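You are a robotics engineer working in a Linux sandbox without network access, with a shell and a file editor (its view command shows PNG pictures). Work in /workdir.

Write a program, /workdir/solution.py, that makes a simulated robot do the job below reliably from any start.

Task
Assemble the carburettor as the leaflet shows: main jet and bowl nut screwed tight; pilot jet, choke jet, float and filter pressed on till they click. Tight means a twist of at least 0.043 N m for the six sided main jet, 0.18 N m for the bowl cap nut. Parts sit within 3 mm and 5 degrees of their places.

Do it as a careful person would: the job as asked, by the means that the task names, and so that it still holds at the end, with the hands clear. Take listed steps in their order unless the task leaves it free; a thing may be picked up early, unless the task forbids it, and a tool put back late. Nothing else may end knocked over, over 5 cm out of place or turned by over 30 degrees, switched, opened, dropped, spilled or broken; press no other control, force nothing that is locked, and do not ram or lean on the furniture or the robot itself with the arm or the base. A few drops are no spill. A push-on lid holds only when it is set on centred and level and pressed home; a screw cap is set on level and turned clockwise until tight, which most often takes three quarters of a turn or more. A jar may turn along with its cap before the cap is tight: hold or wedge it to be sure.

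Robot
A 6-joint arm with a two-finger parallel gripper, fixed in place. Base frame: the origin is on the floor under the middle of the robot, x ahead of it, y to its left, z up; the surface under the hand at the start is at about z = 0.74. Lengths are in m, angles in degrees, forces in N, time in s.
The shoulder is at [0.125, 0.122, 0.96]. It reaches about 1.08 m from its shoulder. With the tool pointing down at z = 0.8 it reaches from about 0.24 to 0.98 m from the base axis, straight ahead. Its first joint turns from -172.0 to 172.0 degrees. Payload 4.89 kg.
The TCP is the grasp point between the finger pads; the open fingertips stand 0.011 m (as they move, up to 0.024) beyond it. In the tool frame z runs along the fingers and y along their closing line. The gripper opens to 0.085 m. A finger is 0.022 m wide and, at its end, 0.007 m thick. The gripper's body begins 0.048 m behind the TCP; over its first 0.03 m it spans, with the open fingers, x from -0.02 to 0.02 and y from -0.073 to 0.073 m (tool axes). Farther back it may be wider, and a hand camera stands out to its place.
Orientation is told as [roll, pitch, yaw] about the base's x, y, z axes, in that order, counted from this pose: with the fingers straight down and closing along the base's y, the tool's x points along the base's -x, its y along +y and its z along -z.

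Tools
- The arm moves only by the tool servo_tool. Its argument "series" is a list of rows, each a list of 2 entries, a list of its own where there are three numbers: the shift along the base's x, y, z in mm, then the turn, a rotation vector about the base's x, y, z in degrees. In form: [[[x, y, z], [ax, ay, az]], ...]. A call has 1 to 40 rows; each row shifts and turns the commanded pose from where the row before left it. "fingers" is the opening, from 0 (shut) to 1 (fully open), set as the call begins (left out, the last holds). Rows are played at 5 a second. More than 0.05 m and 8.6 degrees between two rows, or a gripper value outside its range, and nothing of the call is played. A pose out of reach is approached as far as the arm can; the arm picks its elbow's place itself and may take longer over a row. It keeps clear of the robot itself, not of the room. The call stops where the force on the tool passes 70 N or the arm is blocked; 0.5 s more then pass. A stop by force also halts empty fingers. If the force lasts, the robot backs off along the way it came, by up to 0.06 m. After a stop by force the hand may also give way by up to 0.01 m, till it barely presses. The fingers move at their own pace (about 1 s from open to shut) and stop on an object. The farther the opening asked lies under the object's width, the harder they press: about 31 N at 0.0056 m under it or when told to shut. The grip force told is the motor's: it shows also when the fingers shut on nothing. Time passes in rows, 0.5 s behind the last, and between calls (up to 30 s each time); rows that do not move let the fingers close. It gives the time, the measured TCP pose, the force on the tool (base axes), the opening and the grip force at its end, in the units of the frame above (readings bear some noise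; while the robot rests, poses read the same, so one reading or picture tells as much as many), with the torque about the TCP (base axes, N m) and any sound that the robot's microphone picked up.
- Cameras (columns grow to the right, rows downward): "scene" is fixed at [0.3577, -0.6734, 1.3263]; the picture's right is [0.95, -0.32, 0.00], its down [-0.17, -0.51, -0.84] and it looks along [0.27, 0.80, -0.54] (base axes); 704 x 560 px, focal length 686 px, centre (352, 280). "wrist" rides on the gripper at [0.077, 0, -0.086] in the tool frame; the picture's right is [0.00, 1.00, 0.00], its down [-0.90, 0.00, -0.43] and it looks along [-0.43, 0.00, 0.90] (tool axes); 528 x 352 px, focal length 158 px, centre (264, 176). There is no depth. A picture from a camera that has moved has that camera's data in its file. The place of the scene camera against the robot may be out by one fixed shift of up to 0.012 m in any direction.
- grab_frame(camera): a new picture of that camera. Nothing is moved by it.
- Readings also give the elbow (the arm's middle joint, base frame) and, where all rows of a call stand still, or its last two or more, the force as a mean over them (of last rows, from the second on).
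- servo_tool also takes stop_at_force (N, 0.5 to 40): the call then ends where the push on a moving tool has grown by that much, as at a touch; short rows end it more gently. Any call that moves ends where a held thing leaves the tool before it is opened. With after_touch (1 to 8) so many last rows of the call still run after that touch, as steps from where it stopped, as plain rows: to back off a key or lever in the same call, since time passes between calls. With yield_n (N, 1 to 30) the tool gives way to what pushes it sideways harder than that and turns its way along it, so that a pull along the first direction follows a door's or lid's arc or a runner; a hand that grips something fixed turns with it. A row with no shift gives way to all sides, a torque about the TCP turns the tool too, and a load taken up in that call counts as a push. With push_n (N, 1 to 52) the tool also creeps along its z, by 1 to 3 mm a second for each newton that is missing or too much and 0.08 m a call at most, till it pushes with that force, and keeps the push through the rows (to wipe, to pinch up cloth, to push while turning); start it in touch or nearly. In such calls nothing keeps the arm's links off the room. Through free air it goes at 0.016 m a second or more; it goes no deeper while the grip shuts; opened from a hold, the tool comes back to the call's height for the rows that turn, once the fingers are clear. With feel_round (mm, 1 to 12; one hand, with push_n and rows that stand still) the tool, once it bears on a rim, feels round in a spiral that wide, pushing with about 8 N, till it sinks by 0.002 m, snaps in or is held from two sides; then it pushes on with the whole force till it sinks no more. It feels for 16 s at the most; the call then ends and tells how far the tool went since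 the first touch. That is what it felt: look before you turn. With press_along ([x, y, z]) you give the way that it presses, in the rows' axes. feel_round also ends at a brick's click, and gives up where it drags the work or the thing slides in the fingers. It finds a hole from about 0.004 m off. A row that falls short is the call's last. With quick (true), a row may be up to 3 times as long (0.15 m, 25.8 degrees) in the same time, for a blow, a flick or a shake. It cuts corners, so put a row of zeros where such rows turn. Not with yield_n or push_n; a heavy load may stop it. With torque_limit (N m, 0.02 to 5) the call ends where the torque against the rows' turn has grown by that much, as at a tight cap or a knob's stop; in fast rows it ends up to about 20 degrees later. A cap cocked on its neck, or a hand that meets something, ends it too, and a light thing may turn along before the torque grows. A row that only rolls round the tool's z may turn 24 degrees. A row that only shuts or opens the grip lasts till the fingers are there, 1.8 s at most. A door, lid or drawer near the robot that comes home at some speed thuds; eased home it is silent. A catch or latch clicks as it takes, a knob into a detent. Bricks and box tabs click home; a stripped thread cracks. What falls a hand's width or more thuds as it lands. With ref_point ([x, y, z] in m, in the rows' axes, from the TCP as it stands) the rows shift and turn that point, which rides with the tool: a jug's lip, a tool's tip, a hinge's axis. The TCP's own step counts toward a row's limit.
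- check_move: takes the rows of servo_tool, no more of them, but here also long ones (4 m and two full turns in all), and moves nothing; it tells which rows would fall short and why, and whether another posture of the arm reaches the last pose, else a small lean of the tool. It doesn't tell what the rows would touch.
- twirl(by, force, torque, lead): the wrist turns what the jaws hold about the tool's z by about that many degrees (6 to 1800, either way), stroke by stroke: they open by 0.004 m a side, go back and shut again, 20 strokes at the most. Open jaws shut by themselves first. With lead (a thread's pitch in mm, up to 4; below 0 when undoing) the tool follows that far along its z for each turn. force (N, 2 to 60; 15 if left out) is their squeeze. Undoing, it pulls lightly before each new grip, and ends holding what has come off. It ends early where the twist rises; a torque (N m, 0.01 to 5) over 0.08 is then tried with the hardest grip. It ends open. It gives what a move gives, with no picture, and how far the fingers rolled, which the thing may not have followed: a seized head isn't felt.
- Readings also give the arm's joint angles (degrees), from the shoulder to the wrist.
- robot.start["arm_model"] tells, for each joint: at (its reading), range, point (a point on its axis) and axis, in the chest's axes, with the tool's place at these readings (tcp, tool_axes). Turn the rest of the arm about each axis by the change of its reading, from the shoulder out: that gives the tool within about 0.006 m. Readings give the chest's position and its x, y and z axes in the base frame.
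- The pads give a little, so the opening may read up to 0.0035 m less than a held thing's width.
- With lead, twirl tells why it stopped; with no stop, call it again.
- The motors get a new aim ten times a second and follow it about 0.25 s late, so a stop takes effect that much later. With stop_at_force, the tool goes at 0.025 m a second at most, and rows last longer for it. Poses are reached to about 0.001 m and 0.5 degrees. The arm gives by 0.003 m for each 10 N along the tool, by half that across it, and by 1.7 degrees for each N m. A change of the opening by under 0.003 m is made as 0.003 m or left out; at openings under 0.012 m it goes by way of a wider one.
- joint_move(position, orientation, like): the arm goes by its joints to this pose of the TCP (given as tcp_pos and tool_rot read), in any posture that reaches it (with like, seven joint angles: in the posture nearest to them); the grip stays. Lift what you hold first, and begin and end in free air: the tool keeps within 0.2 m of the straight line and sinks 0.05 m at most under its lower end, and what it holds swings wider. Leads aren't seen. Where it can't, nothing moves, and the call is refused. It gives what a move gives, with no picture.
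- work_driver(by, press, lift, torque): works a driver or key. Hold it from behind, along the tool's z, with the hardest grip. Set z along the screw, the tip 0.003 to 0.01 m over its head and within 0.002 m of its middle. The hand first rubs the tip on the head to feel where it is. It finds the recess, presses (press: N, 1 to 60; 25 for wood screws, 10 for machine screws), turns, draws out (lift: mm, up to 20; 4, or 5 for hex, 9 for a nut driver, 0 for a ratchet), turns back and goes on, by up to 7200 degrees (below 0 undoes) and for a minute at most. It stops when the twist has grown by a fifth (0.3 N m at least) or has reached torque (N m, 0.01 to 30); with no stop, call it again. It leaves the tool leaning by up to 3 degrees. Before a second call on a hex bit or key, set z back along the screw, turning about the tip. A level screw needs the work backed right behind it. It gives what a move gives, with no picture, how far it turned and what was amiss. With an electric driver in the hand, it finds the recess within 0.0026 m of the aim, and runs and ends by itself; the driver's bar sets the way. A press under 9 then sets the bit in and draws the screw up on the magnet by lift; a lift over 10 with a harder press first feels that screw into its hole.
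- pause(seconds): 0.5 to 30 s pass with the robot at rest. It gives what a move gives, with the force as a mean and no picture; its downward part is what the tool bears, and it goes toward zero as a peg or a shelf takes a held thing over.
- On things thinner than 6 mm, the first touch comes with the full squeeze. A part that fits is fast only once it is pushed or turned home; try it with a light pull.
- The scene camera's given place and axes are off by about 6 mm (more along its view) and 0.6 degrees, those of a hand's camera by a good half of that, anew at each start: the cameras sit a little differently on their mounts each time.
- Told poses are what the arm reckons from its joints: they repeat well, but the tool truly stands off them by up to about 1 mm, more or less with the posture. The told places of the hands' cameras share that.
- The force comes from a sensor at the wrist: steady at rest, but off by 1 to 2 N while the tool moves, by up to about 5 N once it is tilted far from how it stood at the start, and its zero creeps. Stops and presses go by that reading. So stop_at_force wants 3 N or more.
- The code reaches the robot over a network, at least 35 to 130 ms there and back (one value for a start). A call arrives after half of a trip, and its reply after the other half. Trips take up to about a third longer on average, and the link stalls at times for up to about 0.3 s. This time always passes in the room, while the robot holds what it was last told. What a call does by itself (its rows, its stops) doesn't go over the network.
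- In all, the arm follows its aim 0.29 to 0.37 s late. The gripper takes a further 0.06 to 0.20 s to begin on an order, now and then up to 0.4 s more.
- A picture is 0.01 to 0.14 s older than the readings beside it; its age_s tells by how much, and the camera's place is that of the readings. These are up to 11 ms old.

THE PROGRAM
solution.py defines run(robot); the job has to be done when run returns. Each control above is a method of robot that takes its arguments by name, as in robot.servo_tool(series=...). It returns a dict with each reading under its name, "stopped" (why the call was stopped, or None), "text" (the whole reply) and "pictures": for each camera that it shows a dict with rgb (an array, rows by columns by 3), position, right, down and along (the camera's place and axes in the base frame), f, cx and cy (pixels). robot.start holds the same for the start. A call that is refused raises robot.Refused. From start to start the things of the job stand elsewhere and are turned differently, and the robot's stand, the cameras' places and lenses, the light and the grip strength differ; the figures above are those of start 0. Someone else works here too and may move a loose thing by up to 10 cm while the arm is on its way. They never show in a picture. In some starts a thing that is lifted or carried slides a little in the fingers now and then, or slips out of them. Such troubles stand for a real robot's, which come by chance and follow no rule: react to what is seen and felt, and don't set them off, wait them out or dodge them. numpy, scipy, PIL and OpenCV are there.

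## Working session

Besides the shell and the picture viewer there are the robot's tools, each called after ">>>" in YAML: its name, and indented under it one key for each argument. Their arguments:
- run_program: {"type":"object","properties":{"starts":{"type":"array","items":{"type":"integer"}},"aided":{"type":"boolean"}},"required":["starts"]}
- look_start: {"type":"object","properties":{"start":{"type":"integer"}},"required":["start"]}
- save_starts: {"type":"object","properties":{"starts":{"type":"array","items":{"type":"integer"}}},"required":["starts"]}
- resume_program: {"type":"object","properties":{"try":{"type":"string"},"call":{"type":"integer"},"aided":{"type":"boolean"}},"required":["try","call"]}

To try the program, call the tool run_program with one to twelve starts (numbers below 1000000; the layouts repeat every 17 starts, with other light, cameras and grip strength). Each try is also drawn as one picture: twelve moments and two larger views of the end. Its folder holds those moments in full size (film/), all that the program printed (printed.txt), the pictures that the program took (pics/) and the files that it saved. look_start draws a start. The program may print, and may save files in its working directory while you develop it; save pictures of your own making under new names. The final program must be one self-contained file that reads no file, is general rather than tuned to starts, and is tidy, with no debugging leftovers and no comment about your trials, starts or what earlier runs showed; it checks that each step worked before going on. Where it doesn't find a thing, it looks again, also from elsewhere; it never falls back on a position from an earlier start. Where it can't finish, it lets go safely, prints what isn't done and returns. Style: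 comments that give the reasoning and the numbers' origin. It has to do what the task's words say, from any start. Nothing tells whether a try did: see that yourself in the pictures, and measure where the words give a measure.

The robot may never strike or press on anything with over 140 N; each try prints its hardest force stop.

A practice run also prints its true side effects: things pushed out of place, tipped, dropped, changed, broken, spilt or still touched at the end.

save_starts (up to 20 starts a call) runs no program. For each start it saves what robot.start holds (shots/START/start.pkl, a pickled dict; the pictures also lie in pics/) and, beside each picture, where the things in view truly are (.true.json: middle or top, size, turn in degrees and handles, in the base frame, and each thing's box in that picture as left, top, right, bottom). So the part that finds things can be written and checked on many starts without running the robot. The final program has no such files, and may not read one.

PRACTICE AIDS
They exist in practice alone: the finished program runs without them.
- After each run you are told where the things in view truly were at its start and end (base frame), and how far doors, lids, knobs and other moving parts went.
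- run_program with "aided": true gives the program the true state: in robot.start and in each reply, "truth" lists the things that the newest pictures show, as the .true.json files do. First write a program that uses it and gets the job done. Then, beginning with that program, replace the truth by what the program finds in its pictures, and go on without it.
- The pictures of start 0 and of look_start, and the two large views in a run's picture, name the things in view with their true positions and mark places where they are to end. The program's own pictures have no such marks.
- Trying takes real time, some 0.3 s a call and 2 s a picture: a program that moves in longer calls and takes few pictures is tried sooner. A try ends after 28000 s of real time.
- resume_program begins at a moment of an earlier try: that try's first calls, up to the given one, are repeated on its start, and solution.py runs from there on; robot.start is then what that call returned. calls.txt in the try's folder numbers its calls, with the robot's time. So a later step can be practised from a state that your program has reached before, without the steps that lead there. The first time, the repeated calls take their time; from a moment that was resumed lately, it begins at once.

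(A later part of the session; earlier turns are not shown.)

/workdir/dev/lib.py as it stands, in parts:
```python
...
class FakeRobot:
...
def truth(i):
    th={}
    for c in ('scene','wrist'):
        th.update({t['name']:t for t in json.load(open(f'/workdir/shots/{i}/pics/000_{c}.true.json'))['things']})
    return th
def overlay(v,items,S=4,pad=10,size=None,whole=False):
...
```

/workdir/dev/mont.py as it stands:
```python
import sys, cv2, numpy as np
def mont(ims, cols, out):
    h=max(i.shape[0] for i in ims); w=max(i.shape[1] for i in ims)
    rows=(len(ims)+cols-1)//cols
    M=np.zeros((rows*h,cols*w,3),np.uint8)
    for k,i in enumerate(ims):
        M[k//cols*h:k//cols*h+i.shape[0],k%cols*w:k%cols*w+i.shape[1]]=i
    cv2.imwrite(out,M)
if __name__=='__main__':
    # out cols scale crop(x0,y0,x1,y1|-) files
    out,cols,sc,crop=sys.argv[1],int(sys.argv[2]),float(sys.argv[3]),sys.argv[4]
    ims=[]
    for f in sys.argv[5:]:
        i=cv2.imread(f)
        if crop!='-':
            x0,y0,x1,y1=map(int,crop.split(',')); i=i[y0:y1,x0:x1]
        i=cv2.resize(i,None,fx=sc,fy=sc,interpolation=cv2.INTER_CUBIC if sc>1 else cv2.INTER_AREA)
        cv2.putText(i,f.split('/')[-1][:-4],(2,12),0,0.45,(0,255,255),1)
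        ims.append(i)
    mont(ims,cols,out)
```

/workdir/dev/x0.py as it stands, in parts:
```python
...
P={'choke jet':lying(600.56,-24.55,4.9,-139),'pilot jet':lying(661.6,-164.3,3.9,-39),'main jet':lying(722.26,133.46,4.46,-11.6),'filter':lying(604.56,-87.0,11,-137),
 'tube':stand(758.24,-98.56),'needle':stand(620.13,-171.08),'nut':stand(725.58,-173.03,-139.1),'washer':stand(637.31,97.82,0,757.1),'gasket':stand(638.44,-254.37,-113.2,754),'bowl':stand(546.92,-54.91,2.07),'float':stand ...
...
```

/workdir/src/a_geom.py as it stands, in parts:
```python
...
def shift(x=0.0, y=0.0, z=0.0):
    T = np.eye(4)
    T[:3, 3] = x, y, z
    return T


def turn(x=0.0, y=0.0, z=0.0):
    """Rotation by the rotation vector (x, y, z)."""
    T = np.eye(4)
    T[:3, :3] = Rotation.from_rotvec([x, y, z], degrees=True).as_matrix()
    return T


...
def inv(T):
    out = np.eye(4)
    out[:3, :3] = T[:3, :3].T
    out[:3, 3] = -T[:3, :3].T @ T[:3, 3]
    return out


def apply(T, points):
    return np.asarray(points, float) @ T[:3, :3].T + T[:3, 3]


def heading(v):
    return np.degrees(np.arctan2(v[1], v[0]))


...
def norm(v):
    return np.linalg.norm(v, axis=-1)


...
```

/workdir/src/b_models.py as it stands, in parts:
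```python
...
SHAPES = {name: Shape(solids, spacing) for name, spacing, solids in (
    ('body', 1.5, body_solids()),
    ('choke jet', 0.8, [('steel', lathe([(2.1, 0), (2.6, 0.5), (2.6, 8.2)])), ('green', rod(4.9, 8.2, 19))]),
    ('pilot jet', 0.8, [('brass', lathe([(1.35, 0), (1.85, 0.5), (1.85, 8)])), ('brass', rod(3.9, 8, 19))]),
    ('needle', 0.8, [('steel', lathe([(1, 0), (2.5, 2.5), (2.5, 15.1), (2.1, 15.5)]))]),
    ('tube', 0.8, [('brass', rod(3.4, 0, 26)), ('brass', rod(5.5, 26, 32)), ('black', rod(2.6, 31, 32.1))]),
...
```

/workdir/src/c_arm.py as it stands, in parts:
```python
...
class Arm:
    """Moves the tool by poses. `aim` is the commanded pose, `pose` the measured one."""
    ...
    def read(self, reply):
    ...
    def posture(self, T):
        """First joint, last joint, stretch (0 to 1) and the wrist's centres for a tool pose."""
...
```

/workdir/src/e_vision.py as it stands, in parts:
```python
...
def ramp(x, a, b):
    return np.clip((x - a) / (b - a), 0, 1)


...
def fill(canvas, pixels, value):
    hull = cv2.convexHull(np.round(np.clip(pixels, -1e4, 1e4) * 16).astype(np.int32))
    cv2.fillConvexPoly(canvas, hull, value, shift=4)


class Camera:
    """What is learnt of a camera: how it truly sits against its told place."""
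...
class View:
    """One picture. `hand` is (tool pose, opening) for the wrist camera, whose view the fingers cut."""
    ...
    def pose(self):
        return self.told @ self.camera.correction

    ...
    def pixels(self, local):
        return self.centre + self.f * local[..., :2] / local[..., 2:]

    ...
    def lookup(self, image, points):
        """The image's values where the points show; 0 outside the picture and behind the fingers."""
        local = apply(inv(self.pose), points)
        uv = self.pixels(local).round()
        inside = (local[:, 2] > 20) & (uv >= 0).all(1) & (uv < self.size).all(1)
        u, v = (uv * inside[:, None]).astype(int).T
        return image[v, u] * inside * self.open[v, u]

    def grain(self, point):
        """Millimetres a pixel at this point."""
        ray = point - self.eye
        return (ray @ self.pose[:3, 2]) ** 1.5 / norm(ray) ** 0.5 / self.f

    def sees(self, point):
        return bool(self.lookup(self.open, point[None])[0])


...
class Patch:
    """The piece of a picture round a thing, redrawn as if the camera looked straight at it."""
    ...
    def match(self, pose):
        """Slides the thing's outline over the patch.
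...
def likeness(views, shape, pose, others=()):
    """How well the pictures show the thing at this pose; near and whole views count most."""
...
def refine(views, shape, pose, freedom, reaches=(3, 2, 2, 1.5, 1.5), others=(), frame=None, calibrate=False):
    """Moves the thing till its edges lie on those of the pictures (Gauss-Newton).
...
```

```bash
cd /workdir && ls dev && cat dev/lib.py dev/x0.py
```

```text
base0.py
body.pkl
body2.pkl
c1.py
fitlib.py
lib.py
m1.py
m2.py
m3.py
m4.py
m5.py
mont.py
t1.py
util.py
x0.py
x1.py
import glob,json,pickle,sys,time
for f in sorted(glob.glob('/workdir/src/[a-y]_*.py')): exec(compile(open(f).read(),f,'exec'))
np.set_printoptions(linewidth=200,precision=2,suppress=True)
sys.path.insert(0,'/workdir/dev')
from mont import mont
def pic(f):
    j=json.load(open(f[:-4]+'.json')); j['rgb']=cv2.imread(f)[:,:,::-1].copy(); return j
class FakeRobot:
    def __init__(s,i): s.start=pickle.load(open(f'/workdir/shots/{i}/start.pkl','rb'))
def truth(i):
    th={}
    for c in ('scene','wrist'):
        th.update({t['name']:t for t in json.load(open(f'/workdir/shots/{i}/pics/000_{c}.true.json'))['things']})
    return th
def overlay(v,items,S=4,pad=10,size=None,whole=False):
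    U=[]
    for sh,T in items:
        idx=sh.seen_edges(apply(inv(T),v.eye)); q=apply(inv(v.pose)@T,sh.points[idx]); U.append(v.pixels(q[q[:,2]>20]))
    uv=np.vstack(U)
    if len(uv)==0: return np.zeros((10,10,3),np.uint8)
    lo=np.clip(uv.min(0)-pad,0,None).astype(int); hi=np.minimum(uv.max(0)+pad,v.size).astype(int)
    if whole: lo=np.zeros(2,int); hi=v.size
    if (hi-lo).min()<2: return np.zeros((10,10,3),np.uint8)
    if size: S=size/max(hi-lo)
    im=cv2.resize(v.rgb[lo[1]:hi[1],lo[0]:hi[0],::-1],None,fx=S,fy=S,interpolation=cv2.INTER_CUBIC)
    for p in (uv-lo+0.5)*S-0.5:
        if np.abs(p).max()<1e4: cv2.circle(im,tuple(int(x) for x in np.round(p)),0,(0,255,0),-1)
    return im
PAL={'red':(0,0,255),'orange':(0,140,255),'wood':(30,70,110),'brass':(0,255,255),'green':(0,255,0),'grey':(150,150,150),'black':(120,0,120),'bench':(120,60,0)}
def classes(v):
    M=np.dstack([v.colours[k] for k in PAL]); im=np.array(list(PAL.values()),np.uint8)[M.argmax(2)]; im[M.max(2)<110]=0
    im[v.open==0]//=3
    return im

# ---- experiment helpers (start 0 poses)
BODY=shift(700.0,-39.5,740.1)@turn(z=.14)
def lying(x,y,r,yaw): return shift(x,y,740+r)@turn(z=yaw)@turn(y=-90)
def stand(x,y,yaw=0,z=740): return shift(x,y,z)@turn(z=yaw)
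P={'choke jet':lying(600.56,-24.55,4.9,-139),'pilot jet':lying(661.6,-164.3,3.9,-39),'main jet':lying(722.26,133.46,4.46,-11.6),'filter':lying(604.56,-87.0,11,-137),
 'tube':stand(758.24,-98.56),'needle':stand(620.13,-171.08),'nut':stand(725.58,-173.03,-139.1),'washer':stand(637.31,97.82,0,757.1),'gasket':stand(638.44,-254.37,-113.2,754),'bowl':stand(546.92,-54.91,2.07),'float':stand(739.83,241.96,52.9)}
def up(T,d): return shift(z=d)@T
def at(T,z):
    T=T.copy(); T[2,3]=z; return T
def say(a,tag,ref=None,G=None):
    r=a.reply; s='%-8s t%.0f w%.1f g%.0f F%s T%s'%(tag,r['time'],a.width,r['grasp_force'],np.round(a.force,1),np.round(r['ft_torque'],3))
    if ref is not None:
        D=inv(ref)@a.pose@(inv(G) if G is not None else np.eye(4)); s+=' d%s r%s'%(D[:3,3].round(1),rotvec(D).round(1))
    known={'time','tcp_pos','tool_rot','contact_force','ft_torque','gripper_width','grasp_force','joint angles','elbow','chest position','chest axes','text','pictures','truth','arm_model',"joints allow a turn about the tool's z of"}
    s+=' '+str({k:(v[:45] if isinstance(v,str) else v) for k,v in r.items() if k not in known and v is not None and k!='mean force' and not k.startswith('stopped in')}).replace('{}','')
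    print(s)
def hop(a,T,z=900):
    a.move(at(a.aim,max(z,a.aim[2,3])),at(T,max(z,T[2,3])),T,rest=2)
def snap(a,cam='wrist'): return a.robot.grab_frame(camera=cam)
def corner_grasp(s,depth,w,cam):
    """tool pose in the part frame (x = up when lying); pad corner at z=s, `depth` below the axis"""
    z=np.array([-1,0,-1])/2**.5; x=cam*np.array([1,0,-1])/2**.5
    G=np.eye(4); G[:3,:3]=np.column_stack([x,np.cross(z,x),z])
    G[:3,3]=np.array([-depth,0,s])-z*fingertip(w)+11*cam*x
    return G
def top_grasp(ztip,w,yaw=0,x=0): return turn(z=yaw)@shift(x,0,ztip+fingertip(w))@DOWN
def world0(a):
    w=World(a); w.table=740.; w.poses=dict(P); w.poses.update({'body':BODY,'jet block':stand(614,144,-92),'ribbed board':stand(638,-254,-113),'peg block':stand(740,-310,-90),'fuse block':stand(650,-470,-90),'leaflet':stand(807,53,-1)})
    return w
def settle(a,T,n=2):
    for i in range(n):
        a.aim=a.pose
        e=T[:3,3]-a.pose[:3,3]
        if np.abs(e).max()<0.55 and norm(rotvec(T@inv(a.pose)))<0.5: break
        a.move(T,rest=2)
def mkarm(robot):
    if 'arm_model' not in robot.start:
        import pickle
        s=pickle.load(open('/workdir/shots/0/start.pkl','rb')); robot.start['arm_model']=s['arm_model']
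    a=Arm(robot); a.opening=a.width if robot.start['grasp_force']<5 else 0
    return a
def pick(a,w,n,G,wd,extra=8,z=900,sq=0):
    T=P[n]@G; a.opening=min(wd+extra,85); hop(a,up(T,8),z); settle(a,up(T,8))
    a.move(T,stop_at_force=4); a.grip(sq); say(a,n[:6]+'G',P[n],G)
    G2=inv(P[n])@a.pose; G2[:3,3]-=G2[:3,1]*(G2[:3,1]@(G2[:3,3]-G[:3,3])); G2[:3,:3]=G[:3,:3]
    a.move(up(T,40)); w.poses.pop(n)
    return G2
def best(w,cands,wd,without=()):
    room=w.obstacles(without); sc=[room(T,wd,table=False) for T in cands]; k=int(np.argmax(sc)); print('best',k,round(sc[k],1)); return k
def press(a,w,n,S,top,F):
    c=[S@top_grasp(top-1,0,y,0) for y in range(0,360,15)]
    k=best(w,c,0,[n]); T=up(c[k],1)
    a.opening=0; hop(a,up(T,6),900); settle(a,up(T,6))
    a.move(up(T,-5),stop_at_force=4); say(a,'touch',T)
    for f in F:
        a.servo([STILL]*8,push_n=f); say(a,'push%d'%f,T)
    a.aim=a.pose; a.move(up(T,30))
def feel(a,S,G,F=12,r=3):
    a.servo([STILL]*3,push_n=F,feel_round=r,press_along=[0,0,-1]); a.aim=a.pose; say(a,'feel',S,G)
def place(a,w,n,S,G,wd,depth,F=10,hover=4,z=920,off=(0,0)):
    T=shift(*off,0)@S@G
    hop(a,up(T,depth+hover),z); settle(a,up(T,depth+hover)); say(a,'over',S,G); snap(a)
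    a.move(up(T,-1),stop_at_force=F); say(a,'in',S,G); snap(a)
    return T
```

```bash
cd /workdir && ls shots shots/0 shots/0/pics runs && cat shots/0/pics/*scene.true.json | head -c 5000
```

```text
runs:
002_start0
003_start0
004_start0
005_start0
006_start0
007_start0
007_start13
008_start0
009_start0
010_start0
011_start0
012_start0
013_start0
014_start0
015_start0
016_start0
017_start0
018_start0
019_start0
020_start0
021_start0
022_start0
023_start0
024_start0
025_start0

shots:
0
1
10
11
12
13
14
15
16
2
3
4
5
6
7
8
9

shots/0:
pics
start.pkl

shots/0/pics:
000_scene.json
000_scene.png
000_scene.true.json
000_wrist.json
000_wrist.png
000_wrist.true.json
{"time_s": 0.0, "things": [{"name": "float needle", "centre": [0.62, -0.171, 0.748], "size": [0.005, 0.005, 0.016], "yaw": 69.0, "tilt": 0, "foot_top_z": [0.74, 0.756], "box": [433, 428, 438, 439]}, {"name": "emulsion tube", "centre": [0.758, -0.099, 0.756], "size": [0.011, 0.011, 0.032], "yaw": -44.0, "tilt": 0, "foot_top_z": [0.74, 0.772], "box": [507, 352, 517, 376]}, {"name": "bowl gasket", "centre": [0.638, -0.254, 0.755], "size": [0.06, 0.068, 0.002], "yaw": -113.0, "tilt": 0, "foot_top_z": [0.754, 0.755], "box": [451, 456, 520, 506]}, {"name": "drilled float bowl", "centre": [0.547, -0.055, 0.756], "size": [0.058, 0.066, 0.031], "yaw": 2.0, "tilt": 0, "foot_top_z": [0.74, 0.771], "box": [314, 348, 373, 410]}, {"name": "fibre washer", "centre": [0.637, 0.098, 0.758], "size": [0.024, 0.024, 0.002], "yaw": -92.0, "tilt": 0, "foot_top_z": [0.757, 0.759], "box": [362, 293, 378, 303]}, {"name": "pilot jet", "centre": [0.654, -0.159, 0.744], "size": [0.008, 0.008, 0.019], "yaw": -40.0, "tilt": 90, "foot_top_z": [0.74, 0.748], "box": [448, 417, 465, 426]}, {"name": "choke jet", "centre": [0.608, -0.018, 0.745],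 "size": [0.01, 0.01, 0.019], "yaw": -142.0, "tilt": 90, "foot_top_z": [0.74, 0.75], "box": [373, 350, 385, 363]}, {"name": "six sided main jet", "centre": [0.716, 0.134, 0.744], "size": [0.009, 0.01, 0.013], "yaw": -11.0, "tilt": 90, "foot_top_z": [0.74, 0.749], "box": [405, 280, 414, 287]}, {"name": "twin float", "centre": [0.74, 0.241, 0.749], "size": [0.046, 0.04, 0.019], "yaw": 53.0, "tilt": 0, "foot_top_z": [0.74, 0.759], "box": [384, 234, 413, 258]}, {"name": "bowl cap nut", "centre": [0.725, -0.173, 0.751], "size": [0.025, 0.022, 0.023], "yaw": -139.0, "tilt": 0, "foot_top_z": [0.74, 0.763], "box": [506, 399, 530, 426]}, {"name": "fuel filter", "centre": [0.623, -0.069, 0.751], "size": [0.022, 0.022, 0.052], "yaw": -137.0, "tilt": 90, "foot_top_z": [0.74, 0.762], "box": [390, 362, 416, 392]}, {"name": "ribbed board", "centre": [0.638, -0.254, 0.747], "size": [0.09, 0.04, 0.014], "yaw": -113.0, "tilt": 0, "foot_top_z": [0.74, 0.754], "box": [462, 448, 507, 526]}, {"name": "jet block", "centre": [0.614, 0.144, 0.748], "size": [0.14, 0.1, 0.017], "yaw": -92.0, "tilt": 0, "foot_top_z": [0.74, 0.757], "box": [302, 261, 391, 326]}, {"name": "peg block", "centre": [0.74, -0.31, 0.748], "size": [0.05, 0.05, 0.017], "yaw": -90.0, "tilt": 0, "foot_top_z": [0.74, 0.757], "box": [562, 475, 633, 531]}]}
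```

View /workdir/start0/pics/000_scene.png

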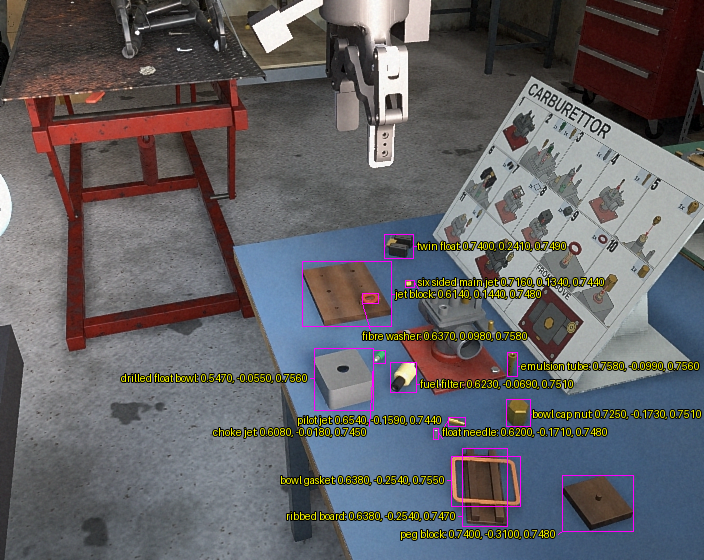

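```bash
cd /workdir && cat dev/mont.py dev/t1.py; python3 dev/mont.py v/a.png 4 0.62 - $(for i in 1 2 3 4 5 6 7 8 9 10 11 12 13 14 15 16; do echo shots/$i/pics/000_scene.png; done); python3 dev/mont.py v/b.png 4 0.85 - $(for i in 1 2 3 4 5 6 7 8 9 10 11 12 13 14 15 16; do echo shots/$i/pics/000_wrist.png; done)
```

```text
import sys, cv2, numpy as np
def mont(ims, cols, out):
    h=max(i.shape[0] for i in ims); w=max(i.shape[1] for i in ims)
    rows=(len(ims)+cols-1)//cols
    M=np.zeros((rows*h,cols*w,3),np.uint8)
    for k,i in enumerate(ims):
        M[k//cols*h:k//cols*h+i.shape[0],k%cols*w:k%cols*w+i.shape[1]]=i
    cv2.imwrite(out,M)
if __name__=='__main__':
    # out cols scale crop(x0,y0,x1,y1|-) files
    out,cols,sc,crop=sys.argv[1],int(sys.argv[2]),float(sys.argv[3]),sys.argv[4]
    ims=[]
    for f in sys.argv[5:]:
        i=cv2.imread(f)
        if crop!='-':
            x0,y0,x1,y1=map(int,crop.split(',')); i=i[y0:y1,x0:x1]
        i=cv2.resize(i,None,fx=sc,fy=sc,interpolation=cv2.INTER_CUBIC if sc>1 else cv2.INTER_AREA)
        cv2.putText(i,f.split('/')[-1][:-4],(2,12),0,0.45,(0,255,255),1)
        ims.append(i)
    mont(ims,cols,out)
from lib import *
ims=[]
for i in (4,7,8,12):
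    r=FakeRobot(i); a=Arm(r); t=time.time(); v=View(r.start['pictures']['wrist'],Camera(),(a.pose,85)); print(time.time()-t)
    ims+=[v.rgb[:,:,::-1],classes(v)]
for f in ('../runs/004_start0/pics/062_wrist.png','../runs/002_start0/pics/006_wrist.png'):
    v=View(pic(f),Camera()); ims+=[v.rgb[:,:,::-1],classes(v)]
mont([cv2.resize(i,None,fx=.75,fy=.75) for i in ims],4,'../v/a.png')
```

View /workdir/v/a.png

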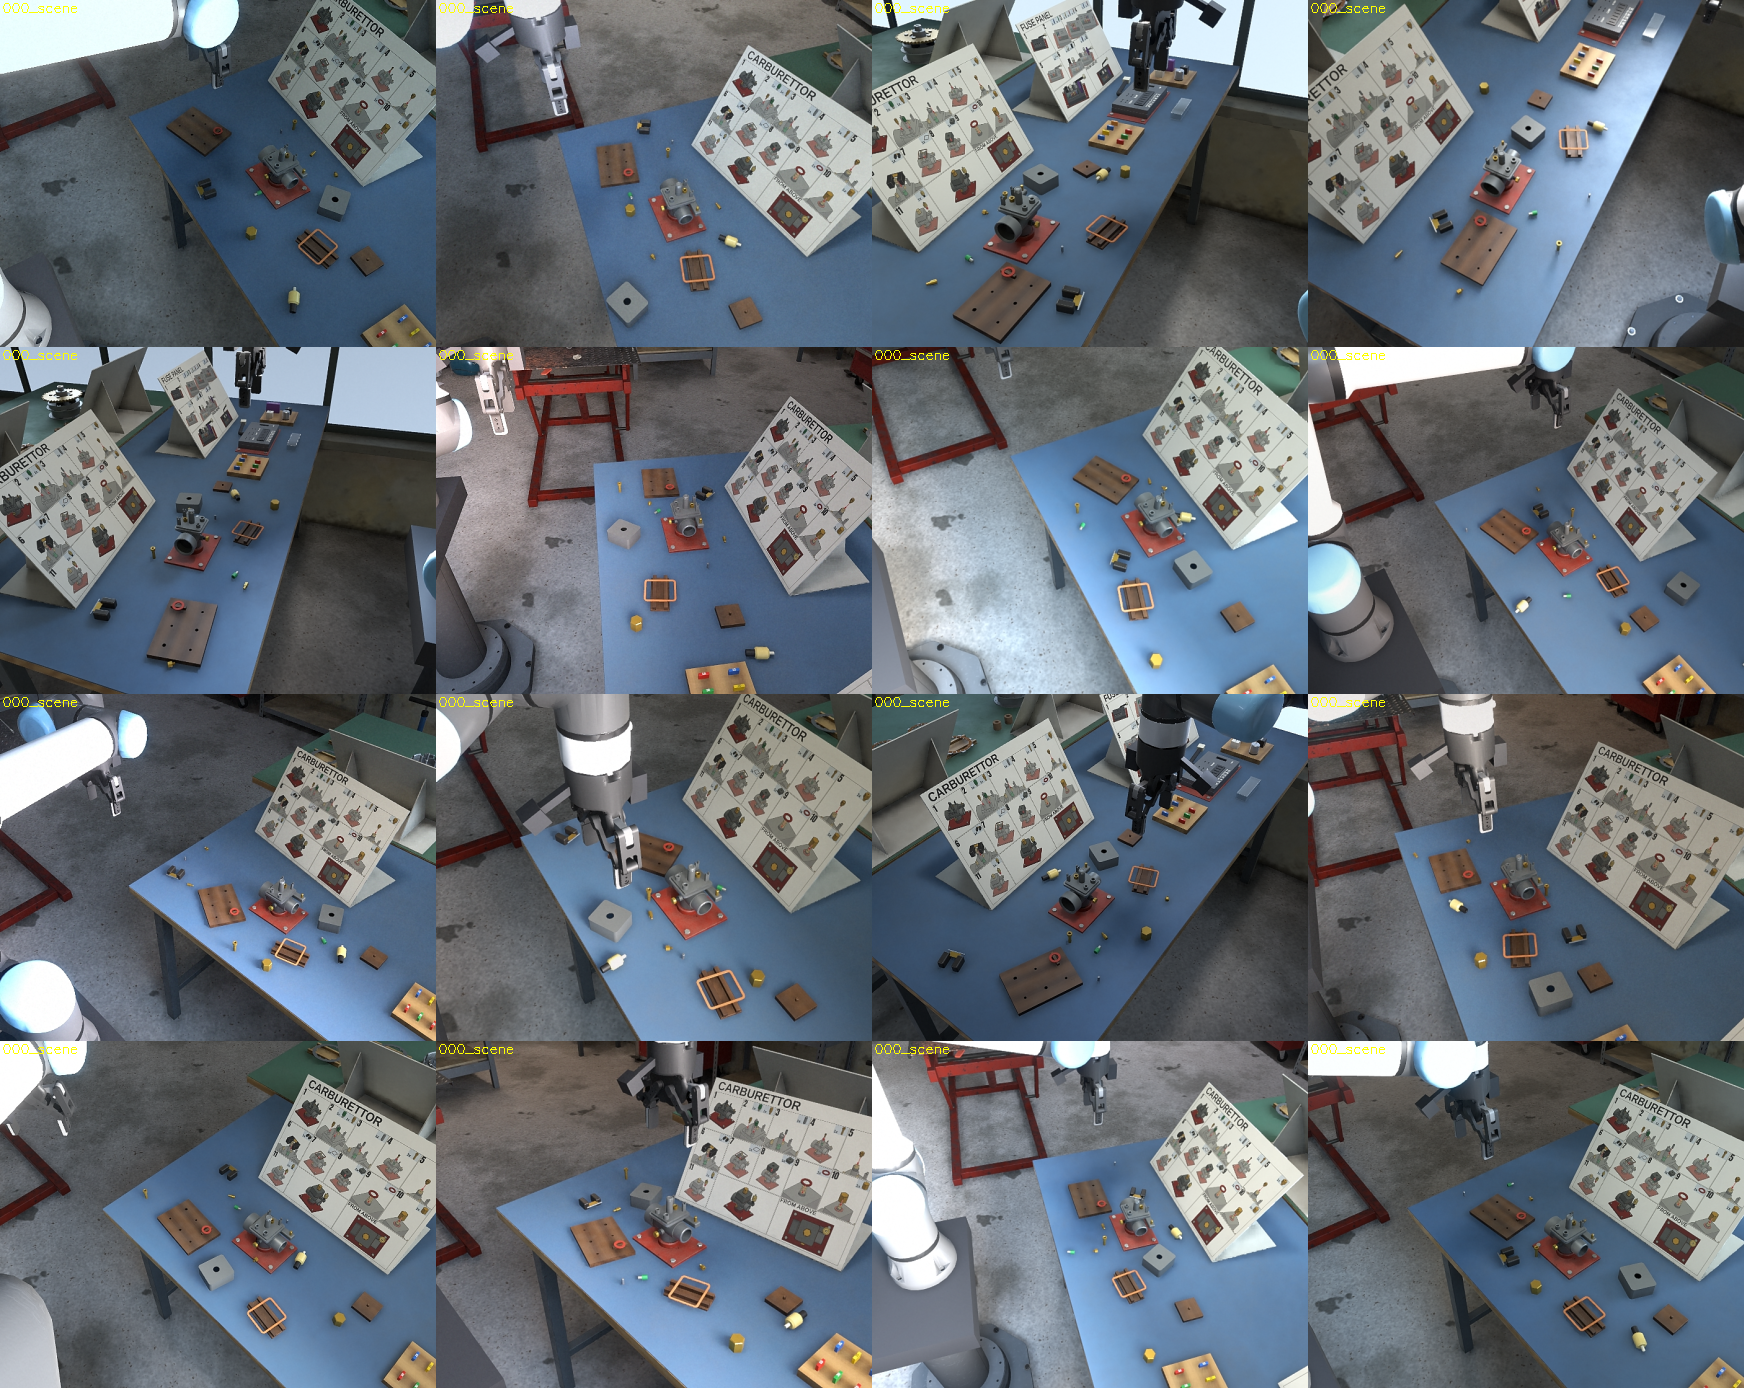

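View /workdir/v/b.png

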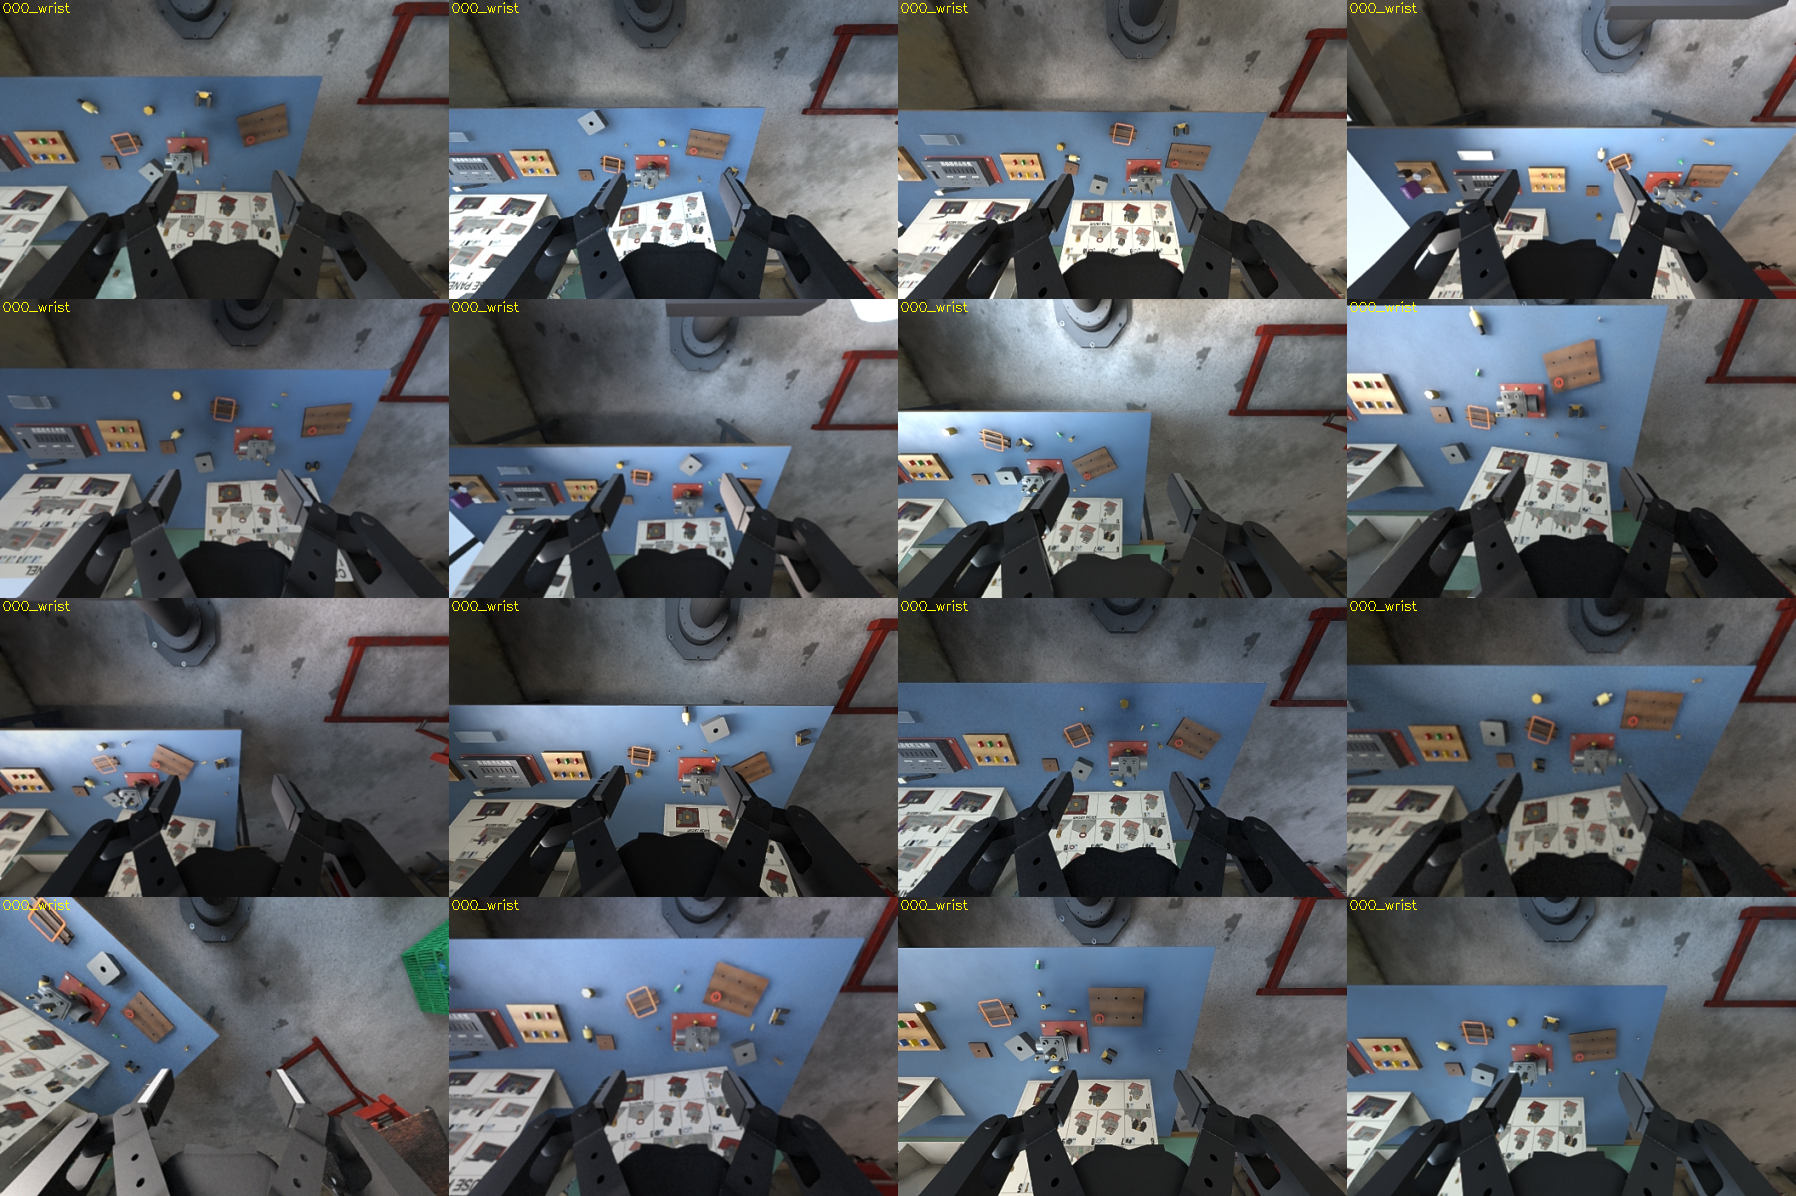

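```bash
cd /workdir/dev && cat > t2.py <<'E'
from lib import *
for i in range(17):
    r=FakeRobot(i); a=Arm(r); th=truth(i)
    print(i, a.pose[:3,3].round(), r.start['tool_rot'], a.base.round(), sorted({t['foot_top_z'][0] for t in th.values()}), len(th), np.round(a.posture(a.pose)[:3],1), {k:round(p['f']) for k,p in r.start['pictures'].items()})
print(a.upper_arm,a.forearm,a.side_offset,a.wrist_link,a.hand_length)
print(sorted({n for i in range(17) for n in truth(i)}))
E
python3 t2.py
```

```text
0 [ 550. -109. 1092.] [0.0, 0.0, 0.1] [ 60.   0. 960.] [0.74, 0.754, 0.757] 14 [-28.1 -28.2   0.7] {'scene': 686, 'wrist': 158}
1 [ 576.  178. 1056.] [0.0, 0.0, 0.0] [ 60.   0. 960.] [0.74, 0.754, 0.757] 13 [4.8 4.8 0.7] {'scene': 721, 'wrist': 158}
2 [ 543.  142. 1103.] [0.0, 0.0, -0.1] [ 60.   0. 960.] [0.74, 0.754, 0.757] 11 [0.9 1.  0.7] {'scene': 612, 'wrist': 158}
3 [ 482. -121. 1093.] [0.0, 0.0, 0.1] [ 60.   0. 960.] [0.739, 0.74, 0.754, 0.757] 14 [-33.8 -33.9   0.6] {'scene': 752, 'wrist': 158}
4 [ 377. -299. 1077.] [0.0, -0.1, 0.0] [ 60.  -0. 960.] [0.74, 0.749, 0.754, 0.757] 15 [-61.2 -61.2   0.6] {'scene': 727, 'wrist': 158}
5 [ 544. -136. 1099.] [0.0, 0.0, 0.1] [ 60.  -0. 960.] [0.74, 0.754, 0.757] 12 [-31.2 -31.3   0.7] {'scene': 619, 'wrist': 158}
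6 [ 399. -199. 1111.] [-0.1, 0.1, 0.0] [ 60.  -0. 960.] [0.74, 0.754, 0.757] 11 [-50.3 -50.3   0.6] {'scene': 653, 'wrist': 158}
7 [ 526.  195. 1089.] [0.0, 0.0, 0.0] [ 60.   0. 960.] [0.74, 0.754, 0.757] 11 [7.3 7.3 0.7] {'scene': 687, 'wrist': 158}
8 [ 627.  108. 1093.] [0.1, 0.0, 0.0] [ 60.   0. 960.] [0.74, 0.754, 0.757] 12 [-2.7 -2.7  0.7] {'scene': 637, 'wrist': 158}
9 [ 422.  285. 1084.] [0.0, 0.0, 0.0] [ 60.  -0. 960.] [0.74, 0.754, 0.757] 10 [21.4 21.4  0.6] {'scene': 769, 'wrist': 158}
10 [ 446. -174. 1052.] [-0.1, -0.2, 0.0] [ 60.   0. 960.] [0.74, 0.754, 0.757] 13 [-42.7 -42.7   0.6] {'scene': 769, 'wrist': 158}
11 [ 609.  -10. 1063.] [0.0, 0.1, 0.0] [ 60.   0. 960.] [0.74, 0.754, 0.757] 14 [-15.1 -15.1   0.7] {'scene': 731, 'wrist': 158}
12 [ 497. -201. 1034.] [0.0, -0.1, 0.0] [ 60.   0. 960.] [0.74, 0.749, 0.754, 0.757] 15 [-40.9 -40.9   0.6] {'scene': 663, 'wrist': 158}
13 [ 558.   57. 1100.] [0.0, -0.1, 0.0] [ 60.  -0. 960.] [0.74, 0.746, 0.754, 0.757] 11 [-9.  -9.   0.7] {'scene': 665, 'wrist': 158}
14 [ 547. -148. 1043.] [0.0, 0.0, 0.0] [ 60.   0. 960.] [0.74, 0.749, 0.754, 0.757] 16 [-32.1 -32.1   0.6] {'scene': 763, 'wrist': 158}
15 [ 530.  180. 1030.] [0.0, 0.1, 0.0] [ 60.   0. 960.] [0.74, 0.754, 0.757] 13 [5.5 5.5 0.6] {'scene': 606, 'wrist': 158}
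16 [ 551.   85. 1045.] [0.0, 0.0, 0.0] [ 60.   0. 960.] [0.74, 0.754, 0.757] 11 [-5.8 -5.8  0.6] {'scene': 678, 'wrist': 158}
425.0069940428209 391.97560562601814 134.01912 99.92316000000004 242.0900599999999
['bowl cap nut', 'bowl gasket', 'carburettor leaflet', 'choke jet', 'drilled float bowl', 'emulsion tube', 'fibre washer', 'fifteen amp fuse', 'float needle', 'fuel filter', 'jet block', 'peg block', 'pilot jet', 'ribbed board', 'six sided main jet', 'slotted block', 'ten amp fuse', 'thirty amp fuse', 'twin float']
```

```bash
cd /workdir && cat > src/f_find.py <<'E'


# ---------------------------------------------------------------------------
# Finding things.
# ---------------------------------------------------------------------------

def resting(name, x=0.0, y=0.0):
    """The thing turned about x and y, with its middle over the origin and its lowest point at z = 0."""
    shape, T = SHAPES[name], turn(x=x, y=y)
    return shift(*-apply(T, shape.middle)[:2], -apply(T, shape.corners)[:, 2].min()) @ T


# The ways that a thing can rest, the usual one first: (turn about x, turn about y, the yaw after
# which it looks the same again, 0 for a round thing).
UPRIGHT, LYING = (0, 0), (0, -90, 360)
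RESTS = {name: [(resting(name, x, y), period) for x, y, period in ways] for name, ways in {
    'body': [(0, 0, 360)], 'jet block': [(0, 0, 360)], 'ribbed board': [(0, 0, 180)], 'peg block': [(0, 0, 90)],
    'fuse block': [(0, 0, 180)],
    'choke jet': [LYING, (180, 0, 0)], 'pilot jet': [LYING, (180, 0, 0)], 'main jet': [LYING, (180, 0, 60)],
    'filter': [LYING], 'needle': [(0, 0, 0), LYING], 'tube': [(0, 0, 0), (0, -85.4, 360)],
    'float': [(0, 0, 360)], 'gasket': [(0, 0, 180)], 'bowl': [(0, 0, 180)],
    'washer': [(0, 0, 0)], 'nut': [(0, 0, 60), (90, 0, 360)]}.items()}

# The colour that gives a thing away, the radius of that blot, and its height over the table.
BLOTS = {'body': ('red', 55, 6), 'jet block': ('wood', 55, 10), 'ribbed board': ('wood', 30, 10),
         'peg block': ('wood', 25, 10), 'fuse block': ('pine', 55, 16), 'choke jet': ('green', 6, 5),
         'pilot jet': ('brass', 6, 4), 'main jet': ('brass', 6, 5), 'filter': ('cream', 13, 11),
         'needle': ('steel', 4, 6), 'tube': ('brass', 8, 16), 'float': ('black', 20, 10),
         'gasket': ('orange', 45, 15), 'bowl': ('grey', 32, 20), 'washer': ('red', 14, 18), 'nut': ('brass', 13, 12)}


def plan_of(views, colour, points, others):
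    """The views' mean of a colour map at points of one level, and how well each point is seen."""
    total, weights = np.zeros(len(points)), np.zeros(len(points))
    for view in views:
        clear = view.open.copy()
        for shape, pose in others:
            local = apply(inv(view.pose) @ pose, shape.corners)
            local[:, 2] = np.maximum(local[:, 2], 5)
            for span in shape.spans:
                # Plates and boards, up to 12 mm high, hide nothing: a part may lie on them.
                if apply(pose, shape.corners[span])[:, 2].max() > max(points[0, 2], pose[2, 3] + 12):
                    fill(clear, view.pixels(local[span]), 0)
        weight = view.lookup(clear, points) / view.grain(points) ** 2
        total += weight * view.lookup(view.colours[colour], points) / 255
        weights += weight
    return total / np.maximum(weights, 1e-9), weights


def blots(views, name, centre, reach, others, count):
    """The places within reach of the centre (which lies on the table) where the thing's colour stands out."""
    colour, radius, height = BLOTS[name]
    step = max(radius / 4, 1.5)
    n = int(reach / step) + 8
    grid = np.dstack([*np.mgrid[-n:n + 1, -n:n + 1] * step, np.full((2 * n + 1,) * 2, height)])
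    points = centre + grid.reshape(-1, 3)
    plan, bench = (plan_of(views, c, points, others)[0].reshape(grid.shape[:2]) for c in (colour, 'bench'))
    size = radius / step
    merit = cv2.GaussianBlur(plan, (0, 0), 0.55 * size) - cv2.GaussianBlur(plan, (0, 0), 1.5 * size)
    # The floor and the furniture have all kinds of colours, but no bench round them.
    merit *= ramp(cv2.GaussianBlur(bench, (0, 0), 1.2 * size + 15 / step), 0.05, 0.4)
    peaks = (merit == ndimage.maximum_filter(merit, int(2 * size) + 1)) & (norm(grid[..., :2]) < reach)
    order = np.argsort(-(merit * peaks).ravel())[:count]
    return points[order[(merit * peaks).ravel()[order] > 0.01]]


def find(views, name, centre, reach, others=(), count=4, rests=1):
    """Candidates for a thing, [(likeness, pose), ...], the likeliest first."""
    shape, found = SHAPES[name], []
    level = centre[2] + {'gasket': 14, 'washer': 17}.get(name, 0)
    for blot in blots(views, name, centre, reach, others, count):
        guesses = []
        for rest, period in RESTS[name][:rests]:
            poses = [shift(*blot[:2], level) @ turn(z=yaw) @ rest for yaw in np.arange(0, max(period, 1), 15)]
            patches = [(Patch(view, shape, poses[0], 0.6 * shape.radius, others), view.grain(blot))
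                       for view in views if view.sees(blot)]
            patches = sorted(patches, key=lambda p: -p[0].open.mean() ** 2 / p[1])[:2]
            if not patches:
                continue
            matches = [[patch.match(pose) for patch, _ in patches] for pose in poses]
            scores = np.array([sum(m[0] * m[1] for m in ms) for ms in matches])
            for k in np.flatnonzero((scores >= np.roll(scores, 1)) & (scores >= np.roll(scores, -1))):
                guesses.append((scores[k], matches[k][0][2], period))
        for _, pose, period in sorted(guesses, key=lambda g: -g[0])[:2 + rests]:
            pose = refine(views, shape, pose, (4, 4, 0, 0, 0, 10), (2.5, 2, 1.5), others)
            found.append((likeness(views, shape, pose, others), pose))
    return sorted(found, key=lambda f: -f[0])
E
python3 - <<'E'
import re
s=open('src/e_vision.py').read()
s=s.replace("""        ray = point - self.eye
        return (ray @ self.pose[:3, 2]) ** 1.5 / norm(ray) ** 0.5 / self.f""","""        ray = point - self.eye
        return np.maximum(ray @ self.pose[:3, 2], 0.4 * norm(ray)) ** 1.5 / norm(ray) ** 0.5 / self.f""")
open('src/e_vision.py','w').write(s)
E
cd dev && cat > t3.py <<'E'
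from lib import *
ims=[]
for i in range(17):
    r=FakeRobot(i); a=Arm(r); t=time.time()
    vs=[View(r.start['pictures']['scene'],Camera()),View(r.start['pictures']['wrist'],Camera(),(a.pose,85))]
    f=find(vs[:1],'body',np.array([600,0,740.]),700,count=4)
    T=f[0][1]
    print(i,'%.1fs'%(time.time()-t),[(round(s,2),*P[:2,3].round().astype(int).tolist(),int(heading(P[:3,0]))) for s,P in f[:4]])
    ims+=[overlay(v,[(SHAPES['body'],T)],size=220) for v in vs]
mont(ims,8,'../v/a.png')
E
python3 t3.py
```

```text
0 2.3s [(np.float64(0.57), 716, -22, 0), (np.float64(0.5), 717, -20, 179), (np.float64(0.36), 704, -37, -90), (np.float64(0.24), 434, 223, 15)]
1 1.8s [(np.float64(0.53), 721, 76, 0), (np.float64(0.48), 720, 75, -179), (np.float64(0.26), 728, 84, -45), (np.float64(0.19), 285, 588, -89)]
2 1.4s [(np.float64(0.68), 759, 51, 0), (np.float64(0.54), 765, 59, -179), (np.float64(0.22), 558, 520, -14), (np.float64(0.2), 561, 534, -179)]
3 1.6s [(np.float64(0.53), 706, -48, 0), (np.float64(0.44), 708, -49, 179), (np.float64(0.38), 708, -32, -60), (np.float64(0.23), 704, -652, -14)]
4 1.5s [(np.float64(0.59), 652, 41, 0), (np.float64(0.51), 654, 47, 179), (np.float64(0.38), 661, 47, -60), (np.float64(0.3), 640, -574, -89)]
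5 1.5s [(np.float64(0.43), 641, -43, 179), (np.float64(0.43), 642, -45, 0), (np.float64(0.36), 633, -23, 150), (np.float64(0.32), 637, -659, 89)]
6 1.5s [(np.float64(0.67), 760, -115, 0), (np.float64(0.58), 765, -114, -179), (np.float64(0.42), 758, -122, -105), (np.float64(0.24), 585, 352, 165)]
7 1.6s [(np.float64(0.58), 760, -96, 0), (np.float64(0.53), 759, -97, -179), (np.float64(0.35), 767, -85, -45), (np.float64(0.18), 564, 353, 178)]
8 1.5s [(np.float64(0.65), 598, -42, 0), (np.float64(0.6), 597, -43, -179), (np.float64(0.4), 605, -33, -45), (np.float64(0.2), 883, 193, 90)]
9 1.5s [(np.float64(0.67), 694, -43, 0), (np.float64(0.59), 694, -43, -179), (np.float64(0.37), 704, -30, -60), (np.float64(0.2), 956, 186, -89)]
10 1.6s [(np.float64(0.69), 663, -82, 0), (np.float64(0.57), 667, -75, -179), (np.float64(0.32), 666, -83, 104), (np.float64(0.19), 376, 351, -29)]
11 1.7s [(np.float64(0.6), 753, 3, 0), (np.float64(0.5), 753, 12, -179), (np.float64(0.37), 758, 6, 134), (np.float64(0.25), 980, -239, 89)]
12 1.6s [(np.float64(0.65), 600, -134, 0), (np.float64(0.57), 603, -127, 179), (np.float64(0.43), 600, -133, -105), (np.float64(0.19), 348, 167, 120)]
13 1.9s [(np.float64(0.68), 534, -378, -45), (np.float64(0.6), 536, -382, 134), (np.float64(0.37), 549, -378, -104), (np.float64(0.35), 1062, -558, 74)]
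14 1.6s [(np.float64(0.55), 604, -84, 0), (np.float64(0.47), 603, -84, -179), (np.float64(0.29), 303, 156, -164), (np.float64(0.27), 609, -86, 75)]
15 1.9s [(np.float64(0.58), 585, 8, 0), (np.float64(0.53), 587, 13, 179), (np.float64(0.31), 592, -1, -104), (np.float64(0.2), 347, 411, -14)]
16 1.5s [(np.float64(0.64), 699, -31, 0), (np.float64(0.57), 701, -35, 179), (np.float64(0.21), 928, -253, -135), (np.float64(0.2), 935, -242, -29)]
```

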